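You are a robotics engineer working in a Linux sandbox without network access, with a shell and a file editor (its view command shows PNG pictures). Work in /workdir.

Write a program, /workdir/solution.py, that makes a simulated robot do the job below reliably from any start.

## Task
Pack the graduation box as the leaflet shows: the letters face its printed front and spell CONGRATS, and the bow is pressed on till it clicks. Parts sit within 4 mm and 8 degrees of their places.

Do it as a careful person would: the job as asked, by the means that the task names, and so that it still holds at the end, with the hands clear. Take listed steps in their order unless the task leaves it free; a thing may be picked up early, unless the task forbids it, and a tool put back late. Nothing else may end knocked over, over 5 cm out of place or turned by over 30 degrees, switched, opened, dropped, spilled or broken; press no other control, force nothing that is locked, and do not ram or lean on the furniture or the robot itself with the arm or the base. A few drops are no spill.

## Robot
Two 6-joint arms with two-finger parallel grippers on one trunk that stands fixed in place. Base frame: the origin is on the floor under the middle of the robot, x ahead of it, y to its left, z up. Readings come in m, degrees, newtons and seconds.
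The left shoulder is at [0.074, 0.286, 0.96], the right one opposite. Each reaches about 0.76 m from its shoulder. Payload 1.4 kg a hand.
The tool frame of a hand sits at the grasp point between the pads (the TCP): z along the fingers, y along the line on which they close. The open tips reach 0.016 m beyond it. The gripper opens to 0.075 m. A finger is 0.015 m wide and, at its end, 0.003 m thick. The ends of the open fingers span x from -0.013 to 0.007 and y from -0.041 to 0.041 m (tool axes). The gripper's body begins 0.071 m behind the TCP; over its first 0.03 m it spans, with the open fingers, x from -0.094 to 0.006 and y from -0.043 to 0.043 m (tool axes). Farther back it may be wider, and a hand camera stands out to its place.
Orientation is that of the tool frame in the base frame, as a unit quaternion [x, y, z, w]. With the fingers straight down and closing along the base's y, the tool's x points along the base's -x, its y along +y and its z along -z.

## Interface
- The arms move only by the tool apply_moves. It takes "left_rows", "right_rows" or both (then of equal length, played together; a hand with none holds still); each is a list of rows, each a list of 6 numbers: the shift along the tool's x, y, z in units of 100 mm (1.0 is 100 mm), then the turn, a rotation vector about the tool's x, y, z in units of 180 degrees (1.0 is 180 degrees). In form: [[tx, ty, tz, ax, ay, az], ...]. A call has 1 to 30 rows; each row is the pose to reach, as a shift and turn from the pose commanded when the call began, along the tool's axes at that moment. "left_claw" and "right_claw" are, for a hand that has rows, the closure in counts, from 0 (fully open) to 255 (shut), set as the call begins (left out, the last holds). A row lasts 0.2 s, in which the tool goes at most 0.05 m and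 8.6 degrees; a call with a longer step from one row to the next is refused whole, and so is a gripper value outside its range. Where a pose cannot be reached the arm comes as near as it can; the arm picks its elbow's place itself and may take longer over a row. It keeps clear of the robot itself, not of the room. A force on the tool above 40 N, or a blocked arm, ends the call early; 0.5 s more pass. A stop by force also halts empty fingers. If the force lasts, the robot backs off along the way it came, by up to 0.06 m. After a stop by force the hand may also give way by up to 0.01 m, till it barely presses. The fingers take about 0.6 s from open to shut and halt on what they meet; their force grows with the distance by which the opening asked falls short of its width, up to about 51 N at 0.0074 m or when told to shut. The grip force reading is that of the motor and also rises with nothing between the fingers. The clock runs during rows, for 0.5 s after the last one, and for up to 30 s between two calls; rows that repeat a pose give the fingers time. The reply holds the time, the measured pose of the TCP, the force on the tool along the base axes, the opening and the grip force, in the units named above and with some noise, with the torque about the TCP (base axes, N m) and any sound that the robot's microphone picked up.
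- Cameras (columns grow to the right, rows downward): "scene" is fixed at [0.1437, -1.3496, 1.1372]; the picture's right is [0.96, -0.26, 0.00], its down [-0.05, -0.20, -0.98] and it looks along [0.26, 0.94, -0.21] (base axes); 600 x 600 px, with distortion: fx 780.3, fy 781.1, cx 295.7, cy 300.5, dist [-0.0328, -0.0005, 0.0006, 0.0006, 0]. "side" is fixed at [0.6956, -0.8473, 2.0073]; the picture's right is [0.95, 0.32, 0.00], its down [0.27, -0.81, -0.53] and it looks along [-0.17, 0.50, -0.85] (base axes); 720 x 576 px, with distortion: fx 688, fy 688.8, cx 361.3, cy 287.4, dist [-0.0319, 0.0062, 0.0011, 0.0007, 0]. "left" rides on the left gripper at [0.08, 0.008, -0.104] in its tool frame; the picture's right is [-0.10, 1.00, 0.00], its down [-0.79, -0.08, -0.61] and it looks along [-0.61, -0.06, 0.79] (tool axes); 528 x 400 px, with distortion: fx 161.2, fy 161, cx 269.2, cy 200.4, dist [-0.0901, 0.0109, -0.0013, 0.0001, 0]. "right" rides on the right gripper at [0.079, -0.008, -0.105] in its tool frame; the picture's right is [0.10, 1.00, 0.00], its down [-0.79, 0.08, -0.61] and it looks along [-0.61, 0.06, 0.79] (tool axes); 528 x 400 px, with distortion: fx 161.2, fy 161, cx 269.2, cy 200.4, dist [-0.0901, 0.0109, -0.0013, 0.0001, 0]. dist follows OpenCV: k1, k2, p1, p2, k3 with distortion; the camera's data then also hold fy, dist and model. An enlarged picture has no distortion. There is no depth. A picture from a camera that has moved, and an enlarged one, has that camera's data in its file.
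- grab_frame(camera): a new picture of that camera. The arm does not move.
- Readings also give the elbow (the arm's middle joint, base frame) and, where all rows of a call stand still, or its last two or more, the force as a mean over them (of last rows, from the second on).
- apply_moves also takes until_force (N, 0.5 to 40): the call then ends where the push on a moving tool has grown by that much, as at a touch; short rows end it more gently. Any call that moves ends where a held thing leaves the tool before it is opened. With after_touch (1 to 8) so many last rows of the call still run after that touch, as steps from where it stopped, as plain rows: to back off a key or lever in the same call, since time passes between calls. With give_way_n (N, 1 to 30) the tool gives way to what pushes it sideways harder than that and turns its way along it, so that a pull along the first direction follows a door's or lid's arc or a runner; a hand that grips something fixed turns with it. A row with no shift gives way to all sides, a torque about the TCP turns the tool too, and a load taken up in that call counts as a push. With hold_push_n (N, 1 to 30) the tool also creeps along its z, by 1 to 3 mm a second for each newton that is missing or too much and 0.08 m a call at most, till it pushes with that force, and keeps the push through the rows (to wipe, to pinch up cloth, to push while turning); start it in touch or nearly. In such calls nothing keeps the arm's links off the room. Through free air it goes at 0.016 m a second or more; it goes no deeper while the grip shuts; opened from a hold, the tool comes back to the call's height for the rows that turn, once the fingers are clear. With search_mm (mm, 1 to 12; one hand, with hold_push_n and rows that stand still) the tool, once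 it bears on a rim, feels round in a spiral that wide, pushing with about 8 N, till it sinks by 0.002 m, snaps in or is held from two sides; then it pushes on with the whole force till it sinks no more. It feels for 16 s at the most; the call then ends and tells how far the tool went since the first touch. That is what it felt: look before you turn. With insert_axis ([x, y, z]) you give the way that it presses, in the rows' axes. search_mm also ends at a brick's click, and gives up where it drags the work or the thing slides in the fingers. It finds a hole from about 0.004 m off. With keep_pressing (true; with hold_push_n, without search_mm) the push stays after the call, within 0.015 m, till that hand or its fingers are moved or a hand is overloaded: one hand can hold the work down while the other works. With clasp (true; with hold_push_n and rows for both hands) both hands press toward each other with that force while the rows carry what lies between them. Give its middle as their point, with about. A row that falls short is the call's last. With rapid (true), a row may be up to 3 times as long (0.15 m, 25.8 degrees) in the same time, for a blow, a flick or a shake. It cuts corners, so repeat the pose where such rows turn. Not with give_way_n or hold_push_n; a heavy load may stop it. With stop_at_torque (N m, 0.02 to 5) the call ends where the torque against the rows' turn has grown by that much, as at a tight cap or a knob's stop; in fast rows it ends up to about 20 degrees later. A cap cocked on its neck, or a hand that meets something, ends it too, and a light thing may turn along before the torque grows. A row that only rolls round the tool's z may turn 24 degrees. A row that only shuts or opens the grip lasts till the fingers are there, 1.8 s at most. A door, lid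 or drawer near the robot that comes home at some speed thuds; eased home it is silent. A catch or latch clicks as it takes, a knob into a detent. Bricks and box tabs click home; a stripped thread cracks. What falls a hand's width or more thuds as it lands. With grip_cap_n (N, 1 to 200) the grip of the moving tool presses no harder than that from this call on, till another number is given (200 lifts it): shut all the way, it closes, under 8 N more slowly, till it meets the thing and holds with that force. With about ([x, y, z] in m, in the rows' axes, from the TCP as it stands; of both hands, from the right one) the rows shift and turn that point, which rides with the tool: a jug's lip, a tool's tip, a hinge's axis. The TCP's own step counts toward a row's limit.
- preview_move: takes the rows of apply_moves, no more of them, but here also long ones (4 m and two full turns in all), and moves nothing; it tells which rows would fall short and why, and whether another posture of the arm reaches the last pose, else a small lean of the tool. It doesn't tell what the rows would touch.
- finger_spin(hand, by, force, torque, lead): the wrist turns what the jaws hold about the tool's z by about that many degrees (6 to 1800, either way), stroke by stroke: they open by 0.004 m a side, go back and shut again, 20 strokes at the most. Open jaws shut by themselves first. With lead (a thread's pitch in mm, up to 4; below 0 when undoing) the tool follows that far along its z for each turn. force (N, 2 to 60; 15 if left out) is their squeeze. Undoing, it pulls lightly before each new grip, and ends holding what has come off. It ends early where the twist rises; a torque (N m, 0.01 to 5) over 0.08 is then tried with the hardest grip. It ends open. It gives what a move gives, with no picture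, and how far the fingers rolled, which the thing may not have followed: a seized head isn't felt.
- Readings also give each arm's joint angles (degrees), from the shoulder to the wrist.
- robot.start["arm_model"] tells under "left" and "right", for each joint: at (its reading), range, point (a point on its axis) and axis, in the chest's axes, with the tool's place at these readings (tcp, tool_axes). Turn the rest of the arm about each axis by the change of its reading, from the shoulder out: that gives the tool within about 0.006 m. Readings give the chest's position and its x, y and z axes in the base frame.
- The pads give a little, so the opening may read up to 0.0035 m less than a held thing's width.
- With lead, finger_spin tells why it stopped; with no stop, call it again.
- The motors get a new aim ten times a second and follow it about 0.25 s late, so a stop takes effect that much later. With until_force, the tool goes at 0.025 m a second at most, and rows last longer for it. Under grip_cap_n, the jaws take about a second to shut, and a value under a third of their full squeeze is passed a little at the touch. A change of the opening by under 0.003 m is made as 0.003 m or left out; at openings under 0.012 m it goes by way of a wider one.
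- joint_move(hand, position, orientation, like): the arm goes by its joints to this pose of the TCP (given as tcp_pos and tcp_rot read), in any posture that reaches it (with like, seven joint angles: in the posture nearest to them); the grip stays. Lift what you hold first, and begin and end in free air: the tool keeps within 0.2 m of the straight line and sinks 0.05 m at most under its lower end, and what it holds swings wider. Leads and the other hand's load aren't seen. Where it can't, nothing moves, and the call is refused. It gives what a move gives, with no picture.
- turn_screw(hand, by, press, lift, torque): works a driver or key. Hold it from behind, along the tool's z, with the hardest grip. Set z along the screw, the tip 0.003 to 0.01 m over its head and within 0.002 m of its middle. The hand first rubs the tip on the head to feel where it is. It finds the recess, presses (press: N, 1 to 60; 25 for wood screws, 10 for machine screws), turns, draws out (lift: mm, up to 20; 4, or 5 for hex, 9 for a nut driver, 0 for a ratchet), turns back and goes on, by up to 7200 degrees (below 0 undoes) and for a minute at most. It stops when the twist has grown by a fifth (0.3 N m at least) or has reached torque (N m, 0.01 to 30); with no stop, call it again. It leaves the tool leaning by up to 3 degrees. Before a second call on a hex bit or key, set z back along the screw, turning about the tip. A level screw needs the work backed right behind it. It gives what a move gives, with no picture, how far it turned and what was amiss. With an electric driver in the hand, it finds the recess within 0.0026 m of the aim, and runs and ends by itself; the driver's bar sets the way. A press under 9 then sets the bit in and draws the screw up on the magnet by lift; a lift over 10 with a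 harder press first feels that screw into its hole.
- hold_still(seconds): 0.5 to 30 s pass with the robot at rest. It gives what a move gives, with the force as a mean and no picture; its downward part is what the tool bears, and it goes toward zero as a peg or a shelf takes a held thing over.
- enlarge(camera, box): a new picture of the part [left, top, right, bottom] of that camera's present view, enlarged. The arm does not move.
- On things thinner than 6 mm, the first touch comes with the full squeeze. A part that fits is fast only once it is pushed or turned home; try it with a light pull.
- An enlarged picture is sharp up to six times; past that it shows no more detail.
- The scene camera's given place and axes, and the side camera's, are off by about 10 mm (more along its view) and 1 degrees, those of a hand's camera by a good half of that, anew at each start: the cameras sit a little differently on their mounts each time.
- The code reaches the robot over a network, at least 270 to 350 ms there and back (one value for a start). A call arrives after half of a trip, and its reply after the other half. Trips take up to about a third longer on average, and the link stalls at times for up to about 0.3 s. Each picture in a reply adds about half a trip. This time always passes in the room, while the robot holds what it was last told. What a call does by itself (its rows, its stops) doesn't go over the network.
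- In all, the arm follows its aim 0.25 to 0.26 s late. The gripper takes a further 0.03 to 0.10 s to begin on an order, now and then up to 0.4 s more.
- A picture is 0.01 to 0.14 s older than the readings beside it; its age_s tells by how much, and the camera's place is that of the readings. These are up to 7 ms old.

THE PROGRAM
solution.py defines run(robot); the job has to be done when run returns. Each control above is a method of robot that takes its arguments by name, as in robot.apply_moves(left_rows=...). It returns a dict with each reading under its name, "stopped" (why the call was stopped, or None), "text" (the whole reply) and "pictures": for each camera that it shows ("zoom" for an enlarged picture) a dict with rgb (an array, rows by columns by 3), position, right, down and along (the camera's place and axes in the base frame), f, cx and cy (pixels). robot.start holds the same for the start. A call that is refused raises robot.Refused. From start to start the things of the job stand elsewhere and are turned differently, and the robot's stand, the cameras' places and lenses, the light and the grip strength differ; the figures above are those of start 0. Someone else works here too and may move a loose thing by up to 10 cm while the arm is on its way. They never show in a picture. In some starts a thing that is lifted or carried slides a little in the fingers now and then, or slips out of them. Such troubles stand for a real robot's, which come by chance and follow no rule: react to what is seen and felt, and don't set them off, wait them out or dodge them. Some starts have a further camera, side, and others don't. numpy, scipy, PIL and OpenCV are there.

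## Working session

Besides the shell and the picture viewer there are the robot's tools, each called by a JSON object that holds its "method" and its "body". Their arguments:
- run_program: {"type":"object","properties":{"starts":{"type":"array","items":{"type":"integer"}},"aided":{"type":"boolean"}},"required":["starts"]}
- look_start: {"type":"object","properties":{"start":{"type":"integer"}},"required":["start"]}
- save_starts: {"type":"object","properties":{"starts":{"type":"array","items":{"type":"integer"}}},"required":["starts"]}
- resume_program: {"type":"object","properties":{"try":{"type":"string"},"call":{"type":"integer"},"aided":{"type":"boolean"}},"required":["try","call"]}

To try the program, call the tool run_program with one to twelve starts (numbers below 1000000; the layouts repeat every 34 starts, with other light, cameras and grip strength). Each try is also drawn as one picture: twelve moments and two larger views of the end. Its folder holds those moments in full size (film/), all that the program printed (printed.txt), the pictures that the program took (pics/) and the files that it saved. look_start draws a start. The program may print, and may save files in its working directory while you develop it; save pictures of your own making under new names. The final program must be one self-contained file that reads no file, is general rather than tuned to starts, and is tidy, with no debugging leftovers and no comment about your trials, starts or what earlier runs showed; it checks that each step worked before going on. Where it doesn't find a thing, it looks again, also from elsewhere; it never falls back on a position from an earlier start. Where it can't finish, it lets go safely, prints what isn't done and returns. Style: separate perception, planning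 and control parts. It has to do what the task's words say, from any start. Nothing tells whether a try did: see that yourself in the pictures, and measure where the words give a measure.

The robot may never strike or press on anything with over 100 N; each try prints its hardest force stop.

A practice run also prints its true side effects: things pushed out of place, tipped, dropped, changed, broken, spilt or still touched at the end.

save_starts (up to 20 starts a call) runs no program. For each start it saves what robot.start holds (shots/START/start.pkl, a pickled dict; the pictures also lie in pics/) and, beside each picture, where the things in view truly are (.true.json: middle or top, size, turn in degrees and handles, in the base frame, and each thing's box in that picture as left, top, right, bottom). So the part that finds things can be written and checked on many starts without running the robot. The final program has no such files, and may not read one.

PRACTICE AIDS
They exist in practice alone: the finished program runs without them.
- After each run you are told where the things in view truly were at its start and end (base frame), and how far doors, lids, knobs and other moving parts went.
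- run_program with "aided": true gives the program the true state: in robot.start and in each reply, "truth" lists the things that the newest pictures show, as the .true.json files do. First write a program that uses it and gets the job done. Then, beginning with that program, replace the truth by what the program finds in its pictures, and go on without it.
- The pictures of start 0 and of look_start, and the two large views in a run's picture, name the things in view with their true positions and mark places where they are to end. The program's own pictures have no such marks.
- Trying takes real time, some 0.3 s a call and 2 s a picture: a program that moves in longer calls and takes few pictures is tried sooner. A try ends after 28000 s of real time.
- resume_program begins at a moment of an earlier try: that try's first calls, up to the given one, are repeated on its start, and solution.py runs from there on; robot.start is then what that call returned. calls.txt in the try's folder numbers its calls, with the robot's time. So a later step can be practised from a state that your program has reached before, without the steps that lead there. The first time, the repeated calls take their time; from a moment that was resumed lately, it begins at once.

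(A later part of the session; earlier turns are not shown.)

{"method": "run_program", "body": {"starts": [57,58,61,64,119,67,111,55], "aided": true}}

```text
start 57: the program ran to its end; ended at 1489 s after 825 calls; force stops 0; side effects: none; picture: runs/078_start57/film.png
truly, at the start (base frame, m): graduation gift box middle [0.64, -0.074, 0.756], turned -100.0 degrees; card insert middle [0.615, -0.404, 0.761], turned -94.0 degrees; chocolate bite cake middle [0.568, 0.286, 0.763], turned -107.0 degrees; lemon bite cake middle [0.468, 0.338, 0.763], turned -3.0 degrees; red velvet bite cake middle [0.445, 0.169, 0.763], turned 94.0 degrees; lemon bite cake middle [0.505, -0.018, 0.763], turned 93.0 degrees; lemon bite cake middle [0.442, 0.247, 0.763], turned 21.0 degrees; red velvet bite cake middle [0.546, 0.431, 0.763], turned 172.0 degrees; lemon bite cake middle [0.767, 0.122, 0.763], turned 125.0 degrees; chocolate bite cake middle [0.537, 0.205, 0.763], turned -53.0 degrees; red letter pick middle [0.416, -0.346, 0.775], turned -108.0 degrees; orange letter pick middle [0.451, -0.412, 0.775], turned -108.0 degrees; yellow letter pick middle [0.448, -0.251, 0.775], turned -108.0 degrees; green letter pick middle [0.482, -0.314, 0.775], turned -108.0 degrees; teal letter pick middle [0.401, -0.396, 0.775], turned -108.0 degrees; blue letter pick middle [0.497, -0.266, 0.775], turned -108.0 degrees
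truly, at the end (base frame, m): graduation gift box middle [0.504, -0.045, 0.756], turned -89.0 degrees; card insert middle [0.504, -0.045, 0.764], turned -89.0 degrees; chocolate bite cake middle [0.536, 0.047, 0.767], turned -156.0 degrees; lemon bite cake middle [0.468, 0.045, 0.767], turned -66.0 degrees; red velvet bite cake middle [0.469, -0.015, 0.767], turned 69.0 degrees; lemon bite cake middle [0.538, -0.015, 0.767], turned 114.0 degrees; lemon bite cake middle [0.539, -0.137, 0.767], turned -34.0 degrees; red velvet bite cake middle [0.538, -0.077, 0.767], turned 112.0 degrees; lemon bite cake middle [0.802, 0.115, 0.763], turned -154.0 degrees; chocolate bite cake middle [0.533, 0.296, 0.763], turned -51.0 degrees; red letter pick middle [0.416, -0.346, 0.775], turned -108.0 degrees; orange letter pick middle [0.451, -0.412, 0.775], turned -108.0 degrees; yellow letter pick middle [0.448, -0.251, 0.775], turned -108.0 degrees; green letter pick middle [0.482, -0.314, 0.775], turned -108.0 degrees; teal letter pick middle [0.401, -0.396, 0.775], turned -108.0 degrees; blue letter pick middle [0.497, -0.266, 0.775], turned -108.0 degrees
[558] lost lemon cake; [636] lost lemon cake; [739] lost lemon cake; [817] lost lemon cake; TROUBLE the lemon cake is out of reach

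start 58: the program ran to its end; ended at 2019 s after 1146 calls; force stops 0; side effects: none; picture: runs/078_start58/film.png
truly, at the start (base frame, m): graduation gift box middle [0.654, 0.072, 0.756], turned -88.0 degrees; card insert middle [0.716, -0.241, 0.761], turned 86.0 degrees; chocolate bite cake middle [0.688, 0.631, 0.763], turned 38.0 degrees; lemon bite cake middle [0.454, 0.578, 0.763], turned -160.0 degrees; red velvet bite cake middle [0.503, 0.049, 0.763], turned 100.0 degrees; lemon bite cake middle [0.473, 0.303, 0.763], turned -34.0 degrees; lemon bite cake middle [0.467, 0.417, 0.763], turned -114.0 degrees; red velvet bite cake middle [0.554, 0.385, 0.763], turned -76.0 degrees; lemon bite cake middle [0.512, 0.208, 0.763], turned 16.0 degrees; chocolate bite cake middle [0.511, 0.499, 0.763], turned 69.0 degrees; red letter pick middle [0.485, -0.218, 0.775], turned -89.0 degrees; orange letter pick middle [0.537, -0.266, 0.775], turned -89.0 degrees; yellow letter pick middle [0.483, -0.12, 0.775], turned -89.0 degrees; green letter pick middle [0.535, -0.168, 0.775], turned -89.0 degrees; teal letter pick middle [0.486, -0.267, 0.775], turned -89.0 degrees; blue letter pick middle [0.534, -0.119, 0.775], turned -89.0 degrees
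truly, at the end (base frame, m): graduation gift box middle [0.514, 0.071, 0.756], turned -88.0 degrees; card insert middle [0.514, 0.071, 0.765], turned 92.0 degrees; chocolate bite cake middle [0.485, -0.018, 0.767], turned -32.0 degrees; lemon bite cake middle [0.544, 0.101, 0.767], turned 162.0 degrees; red velvet bite cake middle [0.548, 0.044, 0.767], turned 73.0 degrees; lemon bite cake middle [0.55, -0.015, 0.767], turned -66.0 degrees; lemon bite cake middle [0.479, 0.156, 0.767], turned -157.0 degrees; red velvet bite cake middle [0.48, 0.1, 0.767], turned -155.0 degrees; lemon bite cake middle [0.482, 0.039, 0.767], turned 26.0 degrees; chocolate bite cake middle [0.542, 0.16, 0.767], turned 24.0 degrees; red letter pick middle [0.543, 0.161, 0.793], turned -88.0 degrees; orange letter pick middle [0.544, 0.102, 0.793], turned -87.0 degrees; yellow letter pick middle [0.549, 0.045, 0.793], turned -88.0 degrees; green letter pick middle [0.551, -0.015, 0.793], turned -88.0 degrees; teal letter pick middle [0.48, 0.157, 0.793], turned -89.0 degrees; blue letter pick middle [0.479, 0.1, 0.793], turned -88.0 degrees
[1141] snap']; DONE

start 61: the program ran to its end; ended at 1685 s after 812 calls; force stops 0; side effects: none; picture: runs/078_start61/film.png
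truly, at the start (base frame, m): graduation gift box middle [0.691, -0.015, 0.758], turned -179.0 degrees; card insert middle [0.751, -0.327, 0.763], turned 159.0 degrees; chocolate bite cake middle [0.545, 0.214, 0.765], turned 1.0 degrees; lemon bite cake middle [0.601, 0.463, 0.765], turned -86.0 degrees; red velvet bite cake middle [0.488, -0.066, 0.765], turned -21.0 degrees; lemon bite cake middle [0.591, 0.312, 0.765], turned -66.0 degrees; lemon bite cake middle [0.486, 0.14, 0.765], turned -129.0 degrees; red velvet bite cake middle [0.509, 0.398, 0.765], turned 2.0 degrees; lemon bite cake middle [0.509, 0.29, 0.765], turned -159.0 degrees; chocolate bite cake middle [0.573, 0.547, 0.765], turned 115.0 degrees; red letter pick middle [0.443, -0.283, 0.777], turned -98.0 degrees; orange letter pick middle [0.489, -0.343, 0.777], turned -98.0 degrees; yellow letter pick middle [0.458, -0.18, 0.777], turned -98.0 degrees; green letter pick middle [0.504, -0.24, 0.777], turned -98.0 degrees; teal letter pick middle [0.435, -0.335, 0.777], turned -98.0 degrees; blue letter pick middle [0.512, -0.188, 0.777], turned -98.0 degrees
truly, at the end (base frame, m): graduation gift box middle [0.529, 0.006, 0.758], turned -99.0 degrees; card insert middle [0.529, 0.005, 0.767], turned -99.0 degrees; chocolate bite cake middle [0.577, 0.093, 0.769], turned 16.0 degrees; lemon bite cake middle [0.489, -0.021, 0.769], turned -121.0 degrees; red velvet bite cake middle [0.557, -0.03, 0.769], turned -76.0 degrees; lemon bite cake middle [0.567, 0.031, 0.769], turned -76.0 degrees; lemon bite cake middle [0.509, 0.104, 0.769], turned -107.0 degrees; red velvet bite cake middle [0.5, 0.043, 0.769], turned -31.0 degrees; lemon bite cake middle [0.549, -0.093, 0.769], turned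 149.0 degrees; chocolate bite cake middle [0.481, -0.082, 0.769], turned 15.0 degrees; red letter pick middle [0.576, 0.093, 0.797], turned -99.0 degrees; orange letter pick middle [0.488, -0.021, 0.797], turned -99.0 degrees; yellow letter pick middle [0.458, -0.18, 0.777], turned -98.0 degrees; green letter pick middle [0.504, -0.24, 0.777], turned -98.0 degrees; teal letter pick middle [0.436, -0.335, 0.777], turned -98.0 degrees; blue letter pick middle [0.512, -0.188, 0.777], turned -98.0 degrees
[93] lost red velvet cake; [740] lost pick O; [778] lost pick O; TROUBLE the pick O was not found again

start 64: the program ran to its end; ended at 2180 s after 1223 calls; force stops 0; side effects: none; picture: runs/078_start64/film.png
truly, at the start (base frame, m): graduation gift box middle [0.686, 0.054, 0.76], turned 16.0 degrees; card insert middle [0.748, -0.329, 0.765], turned -20.0 degrees; chocolate bite cake middle [0.534, 0.388, 0.768], turned -76.0 degrees; lemon bite cake middle [0.474, 0.452, 0.768], turned -89.0 degrees; red velvet bite cake middle [0.458, 0.176, 0.768], turned -24.0 degrees; lemon bite cake middle [0.569, 0.213, 0.768], turned -171.0 degrees; lemon bite cake middle [0.666, 0.556, 0.768], turned 151.0 degrees; red velvet bite cake middle [0.468, 0.284, 0.768], turned 99.0 degrees; lemon bite cake middle [0.754, 0.224, 0.768], turned 46.0 degrees; chocolate bite cake middle [0.511, 0.539, 0.768], turned -162.0 degrees; red letter pick middle [0.499, -0.294, 0.78], turned -93.0 degrees; orange letter pick middle [0.55, -0.349, 0.78], turned -93.0 degrees; yellow letter pick middle [0.504, -0.19, 0.78], turned -93.0 degrees; green letter pick middle [0.556, -0.245, 0.78], turned -93.0 degrees; teal letter pick middle [0.496, -0.346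, 0.78], turned -93.0 degrees; blue letter pick middle [0.558, -0.193, 0.78], turned -93.0 degrees
truly, at the end (base frame, m): graduation gift box middle [0.536, 0.007, 0.76], turned -78.0 degrees; card insert middle [0.537, 0.007, 0.769], turned 102.0 degrees; chocolate bite cake middle [0.522, -0.09, 0.772], turned -105.0 degrees; lemon bite cake middle [0.562, 0.045, 0.772], turned -101.0 degrees; red velvet bite cake middle [0.576, -0.016, 0.772], turned -55.0 degrees; lemon bite cake middle [0.591, -0.077, 0.772], turned 156.0 degrees; lemon bite cake middle [0.483, 0.092, 0.772], turned 80.0 degrees; red velvet bite cake middle [0.496, 0.03, 0.772], turned 80.0 degrees; lemon bite cake middle [0.511, -0.029, 0.772], turned 77.0 degrees; chocolate bite cake middle [0.549, 0.105, 0.772], turned 125.0 degrees; red letter pick middle [0.549, 0.104, 0.799], turned -78.0 degrees; orange letter pick middle [0.563, 0.046, 0.799], turned -79.0 degrees; yellow letter pick middle [0.575, -0.016, 0.799], turned -78.0 degrees; green letter pick middle [0.591, -0.078, 0.799], turned -77.0 degrees; teal letter pick middle [0.482, 0.092, 0.799], turned -76.0 degrees; blue letter pick middle [0.495, 0.029, 0.799], turned -78.0 degrees
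[1218] snap']; DONE

start 119: the program ran to its end; ended at 1804 s after 1032 calls; force stops 0; side effects: none; picture: runs/078_start119/film.png
truly, at the start (base frame, m): graduation gift box middle [0.606, 0.0, 0.745], turned -78.0 degrees; card insert middle [0.67, -0.336, 0.75], turned -82.0 degrees; chocolate bite cake middle [0.421, 0.213, 0.752], turned -79.0 degrees; lemon bite cake middle [0.413, 0.357, 0.752], turned -120.0 degrees; red velvet bite cake middle [0.529, 0.298, 0.752], turned 166.0 degrees; lemon bite cake middle [0.734, 0.064, 0.752], turned 4.0 degrees; lemon bite cake middle [0.395, 0.456, 0.752], turned -94.0 degrees; red velvet bite cake middle [0.499, 0.18, 0.752], turned -145.0 degrees; lemon bite cake middle [0.41, 0.142, 0.752], turned -155.0 degrees; chocolate bite cake middle [0.485, 0.514, 0.752], turned 112.0 degrees; red letter pick middle [0.495, -0.308, 0.764], turned -67.0 degrees; orange letter pick middle [0.561, -0.333, 0.764], turned -67.0 degrees; yellow letter pick middle [0.457, -0.218, 0.764], turned -67.0 degrees; green letter pick middle [0.523, -0.243, 0.764], turned -67.0 degrees; teal letter pick middle [0.515, -0.353, 0.764], turned -67.0 degrees; blue letter pick middle [0.503, -0.198, 0.764], turned -67.0 degrees
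truly, at the end (base frame, m): graduation gift box middle [0.497, -0.004, 0.745], turned -80.0 degrees; card insert middle [0.497, -0.004, 0.754], turned -80.0 degrees; chocolate bite cake middle [0.512, 0.089, 0.756], turned -111.0 degrees; lemon bite cake middle [0.45, 0.077, 0.756], turned -152.0 degrees; red velvet bite cake middle [0.46, 0.019, 0.756], turned 123.0 degrees; lemon bite cake middle [0.472, -0.038, 0.756], turned 31.0 degrees; lemon bite cake middle [0.545, -0.085, 0.756], turned -162.0 degrees; red velvet bite cake middle [0.534, -0.028, 0.756], turned -162.0 degrees; lemon bite cake middle [0.523, 0.031, 0.756], turned -102.0 degrees; chocolate bite cake middle [0.48, -0.097, 0.756], turned 34.0 degrees; red letter pick middle [0.514, 0.09, 0.782], turned -80.0 degrees; orange letter pick middle [0.522, 0.03, 0.782], turned -79.0 degrees; yellow letter pick middle [0.533, -0.028, 0.782], turned -80.0 degrees; green letter pick middle [0.545, -0.086, 0.782], turned -80.0 degrees; teal letter pick middle [0.452, 0.077, 0.782], turned -80.0 degrees; blue letter pick middle [0.459, 0.019, 0.782], turned -79.0 degrees
[121] lost lemon cake; [1027] snap']; DONE

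start 67: the program ran to its end; ended at 1759 s after 963 calls; force stops 0; side effects: none; picture: runs/078_start67/film.png
truly, at the start (base frame, m): graduation gift box middle [0.629, 0.025, 0.759], turned -89.0 degrees; card insert middle [0.776, -0.326, 0.764], turned 88.0 degrees; chocolate bite cake middle [0.489, 0.153, 0.767], turned -137.0 degrees; lemon bite cake middle [0.577, 0.533, 0.767], turned -168.0 degrees; red velvet bite cake middle [0.759, 0.216, 0.767], turned 124.0 degrees; lemon bite cake middle [0.501, 0.56, 0.767], turned -160.0 degrees; lemon bite cake middle [0.475, 0.284, 0.767], turned -1.0 degrees; red velvet bite cake middle [0.491, 0.361, 0.767], turned -6.0 degrees; lemon bite cake middle [0.565, 0.272, 0.767], turned -94.0 degrees; chocolate bite cake middle [0.49, 0.451, 0.767], turned 101.0 degrees; red letter pick middle [0.464, -0.285, 0.779], turned -83.0 degrees; orange letter pick middle [0.524, -0.329, 0.779], turned -83.0 degrees; yellow letter pick middle [0.451, -0.183, 0.779], turned -83.0 degrees; green letter pick middle [0.511, -0.227, 0.779], turned -83.0 degrees; teal letter pick middle [0.47, -0.336, 0.779], turned -83.0 degrees; blue letter pick middle [0.505, -0.176, 0.779], turned -83.0 degrees
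truly, at the end (base frame, m): graduation gift box middle [0.517, 0.029, 0.759], turned -88.0 degrees; card insert middle [0.517, 0.029, 0.768], turned 92.0 degrees; chocolate bite cake middle [0.547, 0.123, 0.771], turned -141.0 degrees; lemon bite cake middle [0.554, -0.063, 0.771], turned 114.0 degrees; red velvet bite cake middle [0.483, 0.058, 0.771], turned 116.0 degrees; lemon bite cake middle [0.55, 0.062, 0.771], turned 155.0 degrees; lemon bite cake middle [0.48, 0.118, 0.771], turned -51.0 degrees; red velvet bite cake middle [0.552, -0.001, 0.771], turned -67.0 degrees; lemon bite cake middle [0.484, -0.004, 0.771], turned -111.0 degrees; chocolate bite cake middle [0.487, -0.065, 0.771], turned 25.0 degrees; red letter pick middle [0.547, 0.122, 0.798], turned -88.0 degrees; orange letter pick middle [0.551, 0.063, 0.798], turned -88.0 degrees; yellow letter pick middle [0.553, 0.0, 0.798], turned -88.0 degrees; green letter pick middle [0.553, -0.063, 0.798], turned -88.0 degrees; teal letter pick middle [0.478, 0.118, 0.798], turned -89.0 degrees; blue letter pick middle [0.483, 0.058, 0.798], turned -87.0 degrees
[355] the held thing left th; [468] lost lemon cake; [876] the held thing left th; [877] lost lid; [958] snap']; DONE

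start 111: the program ran to its end; ended at 1776 s after 993 calls; force stops 0; side effects: none; picture: runs/078_start111/film.png
truly, at the start (base frame, m): graduation gift box middle [0.588, 0.105, 0.744], turned -88.0 degrees; card insert middle [0.752, -0.272, 0.749], turned -59.0 degrees; chocolate bite cake middle [0.511, 0.412, 0.751], turned -68.0 degrees; lemon bite cake middle [0.485, 0.504, 0.751], turned 177.0 degrees; red velvet bite cake middle [0.736, 0.09, 0.751], turned -50.0 degrees; lemon bite cake middle [0.471, 0.572, 0.751], turned 12.0 degrees; lemon bite cake middle [0.396, 0.487, 0.751], turned 121.0 degrees; red velvet bite cake middle [0.626, 0.309, 0.751], turned -30.0 degrees; lemon bite cake middle [0.477, 0.306, 0.751], turned -171.0 degrees; chocolate bite cake middle [0.406, 0.28, 0.751], turned -22.0 degrees; red letter pick middle [0.452, -0.206, 0.763], turned -107.0 degrees; orange letter pick middle [0.488, -0.271, 0.763], turned -107.0 degrees; yellow letter pick middle [0.481, -0.108, 0.763], turned -107.0 degrees; green letter pick middle [0.518, -0.172, 0.763], turned -107.0 degrees; teal letter pick middle [0.437, -0.256, 0.763], turned -107.0 degrees; blue letter pick middle [0.532, -0.123, 0.763], turned -107.0 degrees
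truly, at the end (base frame, m): graduation gift box middle [0.472, 0.11, 0.744], turned -87.0 degrees; card insert middle [0.473, 0.111, 0.753], turned -88.0 degrees; chocolate bite cake middle [0.502, 0.204, 0.755], turned -110.0 degrees; lemon bite cake middle [0.441, 0.079, 0.755], turned 160.0 degrees; red velvet bite cake middle [0.439, 0.141, 0.755], turned -16.0 degrees; lemon bite cake middle [0.511, 0.021, 0.755], turned -64.0 degrees; lemon bite cake middle [0.436, 0.2, 0.755], turned 86.0 degrees; red velvet bite cake middle [0.509, 0.081, 0.755], turned -62.0 degrees; lemon bite cake middle [0.504, 0.143, 0.755], turned -155.0 degrees; chocolate bite cake middle [0.442, 0.019, 0.755], turned -59.0 degrees; red letter pick middle [0.5, 0.204, 0.782], turned -87.0 degrees; orange letter pick middle [0.504, 0.143, 0.782], turned -87.0 degrees; yellow letter pick middle [0.508, 0.081, 0.782], turned -87.0 degrees; green letter pick middle [0.51, 0.021, 0.782], turned -88.0 degrees; teal letter pick middle [0.435, 0.2, 0.782], turned -89.0 degrees; blue letter pick middle [0.439, 0.141, 0.782], turned -87.0 degrees
[988] snap']; DONE

start 55: the program ran to its end; ended at 1392 s after 790 calls; force stops 0; side effects: none; picture: runs/078_start55/film.png
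truly, at the start (base frame, m): graduation gift box middle [0.485, -0.07, 0.746], turned -72.0 degrees; card insert middle [0.624, -0.424, 0.751], turned 12.0 degrees; chocolate bite cake middle [0.367, 0.214, 0.754], turned 7.0 degrees; lemon bite cake middle [0.369, 0.133, 0.754], turned -159.0 degrees; red velvet bite cake middle [0.285, 0.356, 0.754], turned -84.0 degrees; lemon bite cake middle [0.318, 0.007, 0.754], turned 97.0 degrees; lemon bite cake middle [0.29, 0.271, 0.754], turned 4.0 degrees; red velvet bite cake middle [0.523, 0.492, 0.754], turned -31.0 degrees; lemon bite cake middle [0.282, 0.088, 0.754], turned 89.0 degrees; chocolate bite cake middle [0.269, 0.171, 0.754], turned -89.0 degrees; red letter pick middle [0.36, -0.392, 0.765], turned -83.0 degrees; orange letter pick middle [0.42, -0.437, 0.765], turned -83.0 degrees; yellow letter pick middle [0.349, -0.291, 0.765], turned -83.0 degrees; green letter pick middle [0.407, -0.335, 0.765], turned -83.0 degrees; teal letter pick middle [0.368, -0.443, 0.765], turned -83.0 degrees; blue letter pick middle [0.402, -0.285, 0.765], turned -83.0 degrees
truly, at the end (base frame, m): graduation gift box middle [0.485, -0.07, 0.746], turned -72.0 degrees; card insert middle [0.484, -0.07, 0.755], turned 108.0 degrees; chocolate bite cake middle [0.488, 0.029, 0.757], turned -19.0 degrees; lemon bite cake middle [0.544, -0.147, 0.757], turned 176.0 degrees; red velvet bite cake middle [0.442, -0.051, 0.757], turned 176.0 degrees; lemon bite cake middle [0.507, -0.03, 0.757], turned 100.0 degrees; lemon bite cake middle [0.424, 0.006, 0.757], turned -4.0 degrees; red velvet bite cake middle [0.526, -0.088, 0.757], turned -63.0 degrees; lemon bite cake middle [0.462, -0.109, 0.757], turned 41.0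 degrees; chocolate bite cake middle [0.481, -0.168, 0.757], turned -139.0 degrees; red letter pick middle [0.488, 0.028, 0.784], turned -72.0 degrees; orange letter pick middle [0.506, -0.031, 0.784], turned -72.0 degrees; yellow letter pick middle [0.525, -0.088, 0.784], turned -71.0 degrees; green letter pick middle [0.545, -0.147, 0.784], turned -72.0 degrees; teal letter pick middle [0.423, 0.006, 0.784], turned -72.0 degrees; blue letter pick middle [0.441, -0.051, 0.784], turned -72.0 degrees
[785] snap']; DONE
```

```bash
cd /workdir; ls; wc -l src/*.py; ls runs | tail -12; cat dev/o.sh; cat build.sh
```

```text
__pycache__
build.sh
dev
keep
pics
runs
shots
solution.py
src
src_bak_063
src_bak_066
src_bak_071
src_bak_073
src_bak_075
start0
   171 src/10_geometry.py
   138 src/20_robot.py
   463 src/25_shapes.py
   348 src/30_vision.py
   107 src/40_calibration.py
   302 src/45_survey.py
    63 src/50_planning.py
   433 src/55_moves.py
   173 src/60_control.py
   294 src/65_hand.py
   278 src/70_job.py
    10 src/90_run.py
  2780 total
076_start31
076_start32
076_start33
077_start23
078_start111
078_start119
078_start55
078_start57
078_start58
078_start61
078_start64
078_start67
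#!/bin/bash
# o.sh run start from to
awk -v a=$3 -v b=$4 '{ if (match($0,/\[[0-9]+\]/)) n=substr($0,RSTART+1,RLENGTH-2)+0; if (n>=a && n<=b) print }' /workdir/runs/$(printf %03d $1)_start$2/out.txt | sed -E 's/ +/ /g; s/stopped in row//; s/; the comma.*//' | cut -c1-${5:-120}
#!/bin/bash
# build.sh [experiment [snapshot.pkl]]: with an experiment file the development wrapper is added
cd /workdir
if [ -n "$1" ]; then cat src/[0-8]*.py dev/wrap.py dev/$1.py > solution.py; else cat src/*.py | grep -Ev '^\s*(if fit: )?note\(' > solution.py; fi
if [ -n "$2" ]; then python3 -c "
import sys,zlib,base64,re
f=sys.argv[1]; print('SNAP_N =',re.findall(r'job(\d+)',f)[0]); print('SNAP =',repr(base64.b85encode(zlib.compress(open(f,'rb').read())).decode()))" $2 >> solution.py; fi
python3 -m py_compile solution.py
```

```bash
cd /workdir/dev; python3 chk.py 78 2>&1 | tail -30
```

```text
start55 calls 790 moves 19 fails [] True s 0.982 ins 1.1/0 cake 1.9/0 pick 2.9/1
start57 calls 825 moves 15 fails ['334', '669'] False s 0.979 ins 0.5/0 cake 275.0/0 pick 447.0/19 BAD flavour,lemon  275.0/0/0,chocol 249.5/0/0
start58 calls 1146 moves 28 fails ['484', '586', '659', '796', '949', '1053'] True s 0.946 ins 0.1/0 cake 1.9/0 pick 2.9/1
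start61 calls 812 moves 22 fails ['311', '667', '734'] False s 1.007 ins 1.3/0 cake 2.0/0 pick 445.4/1 BAD orange 95.4/0/0,yellow 181.1/1/0,green  155.7/1/0
start64 calls 1223 moves 29 fails ['301', '318', '511', '571', '659', '685', '802'] True s 1.004 ins 1.0/0 cake 2.4/0 pick 2.4/2
start67 calls 963 moves 26 fails ['183', '431', '572'] True s 0.989 ins 0.2/0 cake 1.8/0 pick 2.9/1
start111 calls 993 moves 27 fails ['184', '394', '526', '594', '732', '917'] True s 0.989 ins 1.4/1 cake 3.1/0 pick 3.1/2
start119 calls 1032 moves 25 fails ['498', '951'] True s 0.943 ins 0.2/0 cake 1.8/0 pick 2.2/1
```

```bash
cd /workdir; cat src/65_hand.py src/70_job.py src/90_run.py
```

```text
class Hand:
    """Takes things and puts them down with one arm, guided by its camera."""

    NO_TOUCH, FIRM_TOUCH = 0.22, 0.55

    def __init__(self, arm, eye, planner):
        self.arm, self.eye, self.planner, self.scene = arm, eye, planner, planner.scene
        self.load = self.hold = self.usual_hold = self.least_gap = self.source = None

    def moved(self, stopped=None):
        thing = self.load
        if thing:
            self.scene.move(thing, self.arm.pose @ self.hold)
            if self.arm.gap < self.least_gap:
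                self.lose_load()
        if stopped:
            raise Stopped(stopped)

    def lose_load(self):
        thing, self.load, self.arm.weight = self.load, None, 0.0
        thing.pose, thing.level = upright(*origin(thing.pose)[:2], self.scene.table, heading(thing.pose)), self.scene.table
        raise Lost(thing)

    def recover(self):
        """Gets clear after a stop and makes sure of the load."""
        self.rise(0.015)
        if self.load:
            self.check_hold()

    def glide(self, poses, stride=0.03, **options):
        if self.load:
            self.load.trail += list(origin(poses @ self.hold))
        try:
            self.moved(self.arm.glide(poses, stride, **options))
        except Stopped:
            self.planner.dead_ends.append(poses[-1])
            raise

    def straight(self, pose, stride=0.008, **options):
        self.glide(blend(self.arm.pose, pose), stride, **options)

    def rise(self, height=HOVER):
        self.straight(shift(z=height) @ self.arm.pose, 0.01)

    def go_above(self, pose, **options):
        """Goes up and across to a place over the pose."""
        up, across = route(self.scene, self.arm.model, self.arm.pose, pose, self.arm.gap, self.load)
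        if up[-1, 2, 3] > up[0, 2, 3] + 5 * MM:
            self.glide(up, 0.02)
        self.arm.anchor()
        self.glide(across, **options)

    def park(self):
        self.go_above(radial_pose(self.arm.model, *PARKING))

    def look_at(self, *things, margin=0.015):
        corners = np.concatenate([carry(thing.pose, thing.shape.corners) for thing in things])
        return self.eye.look_at(corners + margin * unit_length(corners - corners.mean(0)))

    def locate(self, thing, reach, view=None, **limits):
        view = view or self.look_at(thing, margin=0.01 + reach)
        fit = self.scene.measure(thing, [view], reach, **limits)
        note("locate", thing, [view], fit)
        if fit.points < thing.shape.least_points:
            return
        is_grazing = view.pose[2, 3] < thing.middle[2] + 0.08
        if fit.trust < thing.shape.least_support * (0.55 if is_grazing else 1) or apart(fit.pose, thing.pose) > 2 * reach:
            if thing.false_alarms < 2:
                raise Unseen(thing)
        elif fit.support > thing.shape.usable_support and (thing.is_askew or fit.pose[2, 3] > thing.level - 7 * MM):
            self.scene.accept(thing, fit)

    def sees(self, thing):
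        """Whether the thing shows plainly where it is thought to be."""
        fit = self.scene.measure(thing, [self.look_at(thing)], 5 * MM)
        note("sees", thing, [VIEWS[-1]], fit)
        return fit.points > thing.shape.least_points and fit.trust > thing.shape.least_support + 0.1

    def look_over(self, spot, distance):
        self.go_above(overview_pose(self.arm.model, spot, distance), **self.arm.jaws(FULL_GAP))

    def look_round(self, spot):
        """Views of the spot's surroundings from two sides."""
        views, across = [], turn(Z, self.arm.model.azimuth(spot))[:3, 1]
        for side in (1, -1):
            self.look_over(spot + 0.08 * side * across, 0.3)
            views.append(self.eye.look_at(spot + circle(0.13, 0.02)))
        return views

    def guesses(self, thing, spot):
        if thing.shape.patch:
            return self.scene.small_guesses(thing, self.look_round(spot))
        self.look_over(spot, 0.32)
        return self.scene.guesses(thing, self.eye.look_at(spot + circle(0.12 + thing.shape.radius, 0)))

    def search(self, thing):
        """Looks for a lost thing from one spot after another."""
        for spot in search_spots(thing):
            for pose in self.guesses(thing, np.r_[spot, self.scene.table]):
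                if self.scene.confirm(thing, pose, self.look_at(replace(thing, pose=pose), margin=0.025)):
                    return
        raise Trouble(f"the {thing.name} was not found again")

    def track(self, thing, target, reach):
        """Looks at the thing. Returns the hand's target, moved as the thing turned out to have moved."""
        before = thing.pose
        self.locate(thing, reach)
        is_round = thing.shape.symmetry > 2 and not thing.is_askew
        return (shift(*origin(thing.pose) - origin(before)) if is_round else thing.pose @ inverse(before)) @ target

    def reach_for(self, thing, target, gap):
        """Comes down to a target at the thing, looking at the thing on the way. Returns the target as last seen."""
        self.go_above(shift(z=HOVER) @ target, **self.arm.jaws(gap))
        target, misses = self.track(thing, target, 14 * MM), [np.inf]
        while len(misses) == 1 or misses[-1] < 0.75 * misses[-2]:
            self.straight(shift(z=HOVER) @ target, 0.015)
            target = self.track(thing, target, 8 * MM)
            self.straight(shift(z=0.4 * HOVER) @ target)
            self.straight(target)
            note("down", thing, target, self.arm)
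            self.arm.rest()
            target = self.track(thing, target, 6 * MM)
            misses.append(length(carry(self.arm.pose, PAD) - carry(target, PAD)))
            if misses[-1] < 6.5 * MM:
                return target
            self.arm.aim_off()
        self.planner.dead_ends.append(target)
        raise Stopped(f"the hand did not get to the {thing.name}")

    def pinch(self, thing):
        """Shuts the fingers on a delicate thing, a little further each time, till they just press on it."""
        grip = thing.shape.grip
        for squash in grip.squash + np.arange(0, 6, 0.6):
            self.arm.grip(grip.force, grip.width * thing.shape.unit - squash * MM)
            if self.arm.squeeze() > self.FIRM_TOUCH:
                return
            self.arm.open_to(opening(thing))
        self.rise()
        raise Lost(thing)

    def take(self, thing, grasp):
        arm = self.arm
        target = self.reach_for(thing, thing.pose @ grasp, opening(thing))
        if thing.shape.grip.squash:
            self.pinch(thing)
        else:
            arm.grip(thing.shape.grip.force)
        note("gripped", thing, target, arm)
        centring = shift(y=-carry(inverse(arm.pose) @ target, PAD)[1])
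        self.load, self.hold = thing, centring @ inverse(arm.pose) @ thing.pose
        self.usual_hold, self.source, thing.trail = self.hold, (arm.pose, thing.level, thing.base), []
        self.least_gap = max(0.3 * arm.gap, min(0.2 * thing.shape.grip.width, 2) * MM)
        self.moved()
        thing.base, arm.weight = None, thing.shape.grip.weight

    def check_hold(self, is_in_air=True):
        thing = self.load
        view = self.look_at(thing, margin=0.02)
        thing.pose = view.hand @ self.usual_hold
        fit, has_slid = self.scene.measure_held(thing, view)
        note("hold", thing, [view], fit)
        if is_in_air and thing.shape.grip.squash and fit.support < 0.6 and self.arm.squeeze() < self.NO_TOUCH:
            self.lose_load()
        if fit.support > 0.8 * thing.shape.least_support:
            self.hold, thing.trail = inverse(view.hand) @ fit.pose, []
            if has_slid:
                self.usual_hold = self.hold
        self.moved()
        return view

    def misses(self, goal):
        """How far the load's foot is from where it should be; for a snug one, all round its rim."""
        rim = self.load.shape.footprint * self.load.shape.snug
        return carry(self.load.pose, rim) - carry(goal, rim)

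    def locate_seat(self, seat, reach, view=None):
        """Looks at the seat's base. A cake is too small to show how far away it is, so the box tells that."""
        if isinstance(seat.base.shape, Cake):
            if not view:
                self.locate(seat.base.bottom, reach)
            self.locate(seat.base, 5 * MM, view, rise=0.3 * MM)
        elif seat.base.shape and not view:
            self.locate(seat.base, reach)

    def line_up(self, seat, bias):
        """Brings the load just above its seat. Returns its attitude there, or None if the arm cannot give it one."""
        thing, attitude, planned_for, over = self.load, None, None, shift(*bias, seat.depth + 6 * MM)
        for attempt, allowance in enumerate([0, 1, 1, 1.2, 1.4, 1.8]):
            if attempt < 2 or self.usual_hold is not planned_for:
                planned_for = self.usual_hold
                attitude, cost = self.planner.attitude(self.arm.side, thing, self.hold, seat.pose)
                if not np.isfinite(cost):
                    return None
            target = over @ seat.pose @ attitude @ inverse(self.hold)
            if attempt == 0:
                self.go_above(shift(z=0.02) @ target)
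            else:
                if attempt > 1:
                    self.arm.aim_off()
                    self.straight(shift(z=0.02) @ target)
                self.straight(target)
                note("hover", thing, target, self.arm)
                self.arm.rest()
            self.check_hold()
            self.locate_seat(seat, 6 * MM if attempt else 14 * MM)
            miss = self.misses(over @ seat.pose @ attitude)
            note("miss", thing, miss, None)
            if length(miss[:, :2]).max() < allowance * (thing.shape.tolerance if seat.base.shape else 10 * MM):
                return attitude
        return None

    def lower(self, seat, attitude, height, bias=(0, 0)):
        """Lowers the load to that height over its seat. Returns how far its foot is off, if it did not get there."""
        end = shift(*bias, height) @ seat.pose @ attitude
        for pose in self.load.shape.entry(end, seat.depth, self.arm.model.base) * bool(seat.base.shape) + [end]:
            self.straight(pose @ inverse(self.hold), free=False)
        note("seated", self.load, shift(z=height) @ seat.pose @ attitude @ inverse(self.hold), self.arm)
        self.arm.rest()
        self.locate_seat(seat, 6 * MM, self.check_hold(is_in_air=False))
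        goal = shift(z=height) @ seat.pose @ attitude
        miss = self.misses(goal)
        note("miss", self.load, miss, None)
        if seat.base.shape:
            is_in = miss[:, 2].max() < 0.5 * (seat.depth - height) and length(miss[0, :2]) < 3.5 * self.load.shape.tolerance
        else:
            is_in = miss[:, 2].min() < 0.5 * seat.depth and length(miss[0, :2]) < 15 * MM
        return None if is_in and lean(inverse(goal) @ self.load.pose) < 12 * DEG else miss[0, :2]

    def put(self, seat):
        """Sets the load into its seat. Returns whether it went in."""
        thing, bias = self.load, np.zeros(2)
        for _ in range(4):
            attitude = self.line_up(seat, bias)
            if attitude is None:
                break
            miss = self.lower(seat, attitude, 0.55 * seat.depth, bias) if isinstance(seat.base.shape, Cake) else None
            miss = self.lower(seat, attitude, 0) if miss is None else miss
            if miss is None:
                self.release(carry(seat.base.pose, seat.point)[2], seat.base if seat.base.shape else None)
                if thing.base and not seat.holds(thing):
                    self.locate(thing.base, 8 * MM)
                    self.locate(thing, 7 * MM)
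                return True
            bias = -0.6 * thing.shape.tolerance * unit_length(miss)
            self.rise(0.02)
        return False

    def put_back(self):
        """Returns the load to where it was taken."""
        pose, level, base = self.source
        self.go_above(shift(z=HOVER) @ pose)
        self.straight(shift(z=0.4 * HOVER) @ pose)
        self.straight(pose, free=False)
        self.release(level, base)

    def release(self, level, base=None):
        thing = self.load
        if self.arm.weight:
            self.arm.bear(0)
        self.arm.open_to(letting_go(thing))
        self.load, thing.level, thing.base, thing.is_askew = None, level, base, has_fallen(thing.pose)
        if not thing.is_askew:
            self.scene.move(thing, upright(*origin(thing.pose)[:2], level, heading(thing.pose)))
        self.rise()
        self.locate(thing, 7 * MM)

    def press(self, thing, target):
        """Presses on the thing with shut fingers, harder and harder till it clicks."""
        self.reach_for(thing, target, 0)
        for force in PRESSING_FORCES:
            self.moved(self.arm.bear(-force, 3))
            if self.arm.clicked:
                break
        self.moved(self.arm.bear(0, 3))
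        self.rise()
        if not self.arm.clicked:
            self.locate(thing, 7 * MM)

    def drag(self, thing, grasp, step):
        base = thing.base
        self.take(thing, grasp)
        with contextlib.suppress(Stopped):
            self.glide(slide(thing.pose, thing.pose @ step, 12) @ inverse(self.hold), 0.01, free=False)
        self.arm.rest()
        self.release(thing.level, base)

    def tow(self, thing, path, end):
        self.glide(self.reach_for(thing, path[0], 0) @ inverse(path[0]) @ path, 0.008, free=False)
        thing.pose = end
        self.straight(shift(*0.01 * unit_length(origin(path[0]) - origin(path[-1]))) @ self.arm.pose)
        self.rise()
        self.search(thing)


# ======================================================================================
# The job
# ======================================================================================

class Job:
    def __init__(self, robot):
        self.robot = robot
        self.scene = self.planner = self.active = self.destination = None
        self.views, self.box_views, self.cakes, self.hands, self.seats = [], [], [], {}, {}
        self.arms = {side: Arm(robot, side) for side in ("left", "right")}
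        self.eyes = {side: Eye(robot, arm) for side, arm in self.arms.items()}
        self.calibration = Calibration({side: arm.model for side, arm in self.arms.items()}, self.arms["left"].model.base[2] - 0.22)
        self.to_do = [("finding the box", self.calibrate), ("finding the parts", self.survey), ("the insert", self.line_box),
                      ("the cakes", self.fill_box), ("the letters", self.spell), ("the lid", self.cover), ("the bow", self.adorn)]

    def park(self, arm):
        arm.travel(radial_pose(arm.model, *PARKING), **arm.jaws(FULL_GAP))

    def calibrate(self):
        """Looks at the box from many sides with each hand, which tells how the arms and their cameras truly stand."""
        for arm in self.arms.values():
            self.park(arm)
        calibration = self.calibration
        for side, arm in self.arms.items():
            eye = self.eyes[side]
            for x, y in FIRST_LOOKS:
                arm.travel(overview_pose(arm.model, origin(calibration.box) + [x, y, 0]))
                if calibration.sight(side, eye.look()):
                    break
            else:
                raise Trouble("the box was not found")
            target, fingers = origin(calibration.box), []
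            for index, pose in enumerate(viewing_poses(arm.model, target, target[2], 11)):
                arm.travel(pose, **arm.jaws((FULL_GAP, 0.03, 0.05)[index % 3]))
                view = eye.look_at(carry(calibration.box, rectangle(0.18, 0.12, 0)))
                if calibration.sight(side, view):
                    self.box_views.append(view)
                if index % 2:
                    fingers.append(eye.look(Eye.FINGERS))
            calibration.sight_fingers(side, fingers)
            arm.anchor()
            self.look_about(side)

    def look_about(self, side, offset=(0, 0)):
        arm, box = self.arms[side], origin(self.calibration.box)
        for x, y in np.add(SURVEY[side], offset):
            spot = np.array([max(box[0] + x, NEAREST), y, box[2]])
            arm.travel(overview_pose(arm.model, spot), **arm.jaws(FULL_GAP))
            self.views.append(self.eyes[side].look_at(spot + circle(0.23, 0)))
        self.park(arm)

    def read_scene(self):
        for view in self.views + self.box_views:
            view.locate()
        box, scale = self.calibration.box, self.calibration.scale
        box = max((box, box @ turn(Z, np.pi)), key=lambda pose: np.median(Box(scale).print_seen(self.box_views, pose) or [0.04]))
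        return Scene(self.views, box, scale, self.robot.start["chest position"])

    def survey(self):
        """Finds all parts, looking again from other places as long as one is missing."""
        for offset in SECOND_LOOKS + [None]:
            try:
                self.scene = self.read_scene()
                break
            except Trouble:
                if offset is None:
                    raise
            for side in self.arms:
                self.look_about(side, offset)
        self.views, self.box_views = [], []
        self.planner = Planner(self.scene, self.calibration.models)
        self.hands = {side: Hand(self.arms[side], self.eyes[side], self.planner) for side in self.arms}

    def hand(self, side):
        """That hand, once the other has made room."""
        if self.active not in (None, side):
            self.hands[self.active].park()
        self.active = side
        return self.hands[side]

    def seat(self, base, x, y, z, depth):
        unit = base.shape.unit
        return Seat(base, np.array([x, y, z]) * unit, depth * unit, self.scene.box, np.eye(4))

    def persist(self, step, *arguments):
        """Repeats a step till it says that it is done, looking again for whatever it has lost."""
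        troubles = []
        for thing in self.scene.things:
            thing.false_alarms = 0
        for _ in range(14):
            try:
                while troubles:
                    self.mend(troubles.pop())
                self.unload()
                if step(*arguments):
                    return
            except (Lost, Stopped) as trouble:
                troubles.append(trouble)
        raise Trouble("a step kept failing")

    def mend(self, trouble):
        if isinstance(trouble, Stopped):
            self.hands[self.active].recover()
            return
        thing, free = trouble.thing, [side for side, hand in self.hands.items() if not hand.load]
        note("lost", thing, None, None)
        hand = self.hand(min(free, key=lambda side: length(self.arms[side].model.base - thing.middle)))
        landmark, before = self.scene.landmark(thing), thing.pose
        hand.search(landmark)
        has_stayed = landmark is not thing and apart(thing.pose, before) < 8 * MM
        if has_stayed and thing.shape.patch and not (thing in self.scene.cakes and hand.sees(thing)):
            thing.base = None
            hand.search(thing)
            if thing in self.seats and self.seats[thing].holds(thing):
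                thing.base = self.seats[thing].base
        thing.false_alarms += isinstance(trouble, Unseen) and apart(thing.pose, before) < 8 * MM

    def transfer(self, thing, move):
        if not np.isfinite(move.cost):
            raise OutOfReach(thing)
        hand, self.destination = self.hand(move.side), move.seat
        note("move", thing, move, None)
        if move.is_drag:
            hand.drag(thing, move.grasp, inverse(thing.pose) @ move.seat.pose)
        else:
            hand.take(thing, move.grasp)
            hand.rise()
            self.unload()

    def unload(self):
        """Puts what is held into its seat or, failing that, anywhere from where it can be taken anew."""
        for side, hand in self.hands.items():
            if hand.load and not self.hand(side).put(self.destination):
                if not any(hand.put(seat) for seat in self.planner.refuges(side, hand.load, hand.hold)):
                    hand.put_back()

    def bring(self, thing, seat):
        """One move towards having the thing in its seat. Returns whether it is there."""
        if seat.holds(thing):
            return True
        move = self.planner.next_move(thing, seat)
        if move.cost < AWKWARD or not self.ease(thing, seat):
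            self.transfer(thing, move)
        note("result", thing, seat, None)
        return seat.holds(thing)

    def ease(self, thing, seat):
        """One move that makes it easier to bring the thing. Returns whether there was one."""
        if not self.scene.lid.base and not self.draw_box():
            return True
        other, move = self.planner.freeing(thing)
        if np.isfinite(move.cost):
            self.transfer(other, move)
            return True
        side, path, end = self.planner.tow(thing, seat) if thing is self.scene.insert else (None, None, None)
        if side:
            self.hand(side).tow(thing, path, end)
        return bool(side)

    def draw_box(self):
        """One move towards having the box where it is best packed. Returns whether it is there."""
        box = self.scene.box
        for goal in self.planner.packing_places()[:12]:
            obstacles = self.planner.in_the_way(box, goal)
            if not all(np.isfinite(self.planner.taking(thing, thing.pose)).any() for thing in obstacles):
                continue
            for thing in obstacles:
                self.transfer(thing, self.planner.clearing(thing, goal))
            move = self.planner.drag(box, goal)
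            if np.isfinite(move.cost):
                self.transfer(box, move)
                return False
        return True

    def place(self, thing, seat):
        self.persist(self.bring, thing, seat)
        self.seats[thing], thing.base = seat, seat.base
        self.restore()

    def restore(self):
        """Puts back whatever has come out of its seat."""
        for thing, seat in self.seats.items():
            if thing.base is not seat.base:
                self.place(thing, seat)

    def try_placing(self, thing, seat):
        with contextlib.suppress(OutOfReach):
            self.place(thing, seat)
        return thing in self.seats

    def crooked_letters(self):
        """Looks over the filled box. Returns the picks that stand badly, each with its place."""
        box, hand, crooked = self.scene.box, self.hands[self.active], []
        hand.look_over(origin(box.pose), 0.28)
        hand.locate(box, 14 * MM)
        for (x, y), cake, pick in zip(SLOTS, self.cakes, self.scene.picks):
            view = hand.look_at(cake, pick)
            hand.locate(cake, 6 * MM, view, rise=0.1 * MM)
            hand.locate(pick, 5 * MM, view, rise=0.1 * MM)
            place = self.seat(box, x, y, Box.FLOOR + Cake.HOLE_FLOOR, 0).pose
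            middle = origin(cake.pose) + (origin(pick.pose) - origin(cake.pose)) * Pick.HALF_WAY
            note("stand", pick, place, middle)
            if length((middle - origin(place))[:2]) > 3 * MM or abs(wrap(heading(pick.pose) - heading(place), np.pi)) > 4 * DEG:
                crooked.append((pick, place))
        return crooked

    def straighten_letters(self):
        self.restore()
        for _ in range(2):
            crooked = self.crooked_letters()
            for pick, place in crooked:
                goal = alike(upright(*origin(place)[:2], pick.pose[2, 3], heading(place)), pick.pose)
                move = self.planner.drag(pick, goal)
                if np.isfinite(move.cost):
                    self.transfer(pick, move)
            if not crooked:
                break
        return True

    @property
    def clicked(self):
        return any(arm.clicked for arm in self.arms.values())

    def fasten(self, bow, seat):
        """One move towards having the bow clicked home. Returns whether it is."""
        if self.bring(bow, seat) and not self.clicked:
            side, target = self.planner.pressing(bow)
            self.hand(side).press(bow, target)
        return self.clicked

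    def line_box(self):
        box = self.scene.box
        self.persist(self.draw_box)
        self.place(self.scene.insert, self.seat(box, 0, 0, Box.FLOOR, 20))
        box.shape.fill()

    def fill_box(self):
        while len(self.cakes) < len(SLOTS):
            slot = len(self.cakes)
            seat = self.seat(self.scene.box, *SLOTS[slot], Box.FLOOR, 13)
            choice = [cake for cake in self.scene.cakes if cake.name.startswith(FLAVOURS[slot]) and cake not in self.cakes]
            cake = min(choice, key=lambda cake: 0 if seat.holds(cake) else self.planner.transfer(cake, seat).cost)
            self.place(cake, seat)
            self.cakes.append(cake)

    def spell(self):
        self.persist(self.draw_box)
        seats = {pick: self.seat(cake, 0, 0, Cake.HOLE_FLOOR, Cake.HOLE_DEPTH) for pick, cake in zip(self.scene.picks, self.cakes)}
        hemmed_in = []
        for row in (self.scene.picks[:4], self.scene.picks[4:]):
            # The hardest first, while other cakes are still free to hand it over in.
            for pick in sorted(row, key=lambda pick: -self.planner.transfer(pick, seats[pick]).cost):
                hemmed_in = [other for other in [pick] + hemmed_in if not self.try_placing(other, seats[other])]
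        for pick in hemmed_in:
            self.place(pick, seats[pick])
        self.persist(self.straighten_letters)

    def cover(self):
        self.scene.box.shape.veil()
        self.place(self.scene.lid, self.seat(self.scene.box, 0, 0, Box.LEDGE, 20))

    def adorn(self):
        self.persist(self.fasten, self.scene.bow, self.seat(self.scene.lid, 0, 0, Lid.TOP + 2, 14))

    def pack(self):
        while self.to_do:
            self.to_do[0][1]()
            self.to_do.pop(0)

    def stand_clear(self):
        """Puts down whatever is still held and takes the hands away."""
        for side, hand in self.hands.items():
            if hand.load:
                self.hand(side).put_back()
        if self.active:
            self.hands[self.active].park()


def run(robot):
    job = Job(robot)
    for part in (job.pack, job.stand_clear):
        try:
            part()
        except (Trouble, robot.Refused) as trouble:
            print(f"Stopped, because {trouble}.")
    print("Not done: " + ", ".join(name for name, _ in job.to_do) + "." if job.to_do else "The box is packed.")
```

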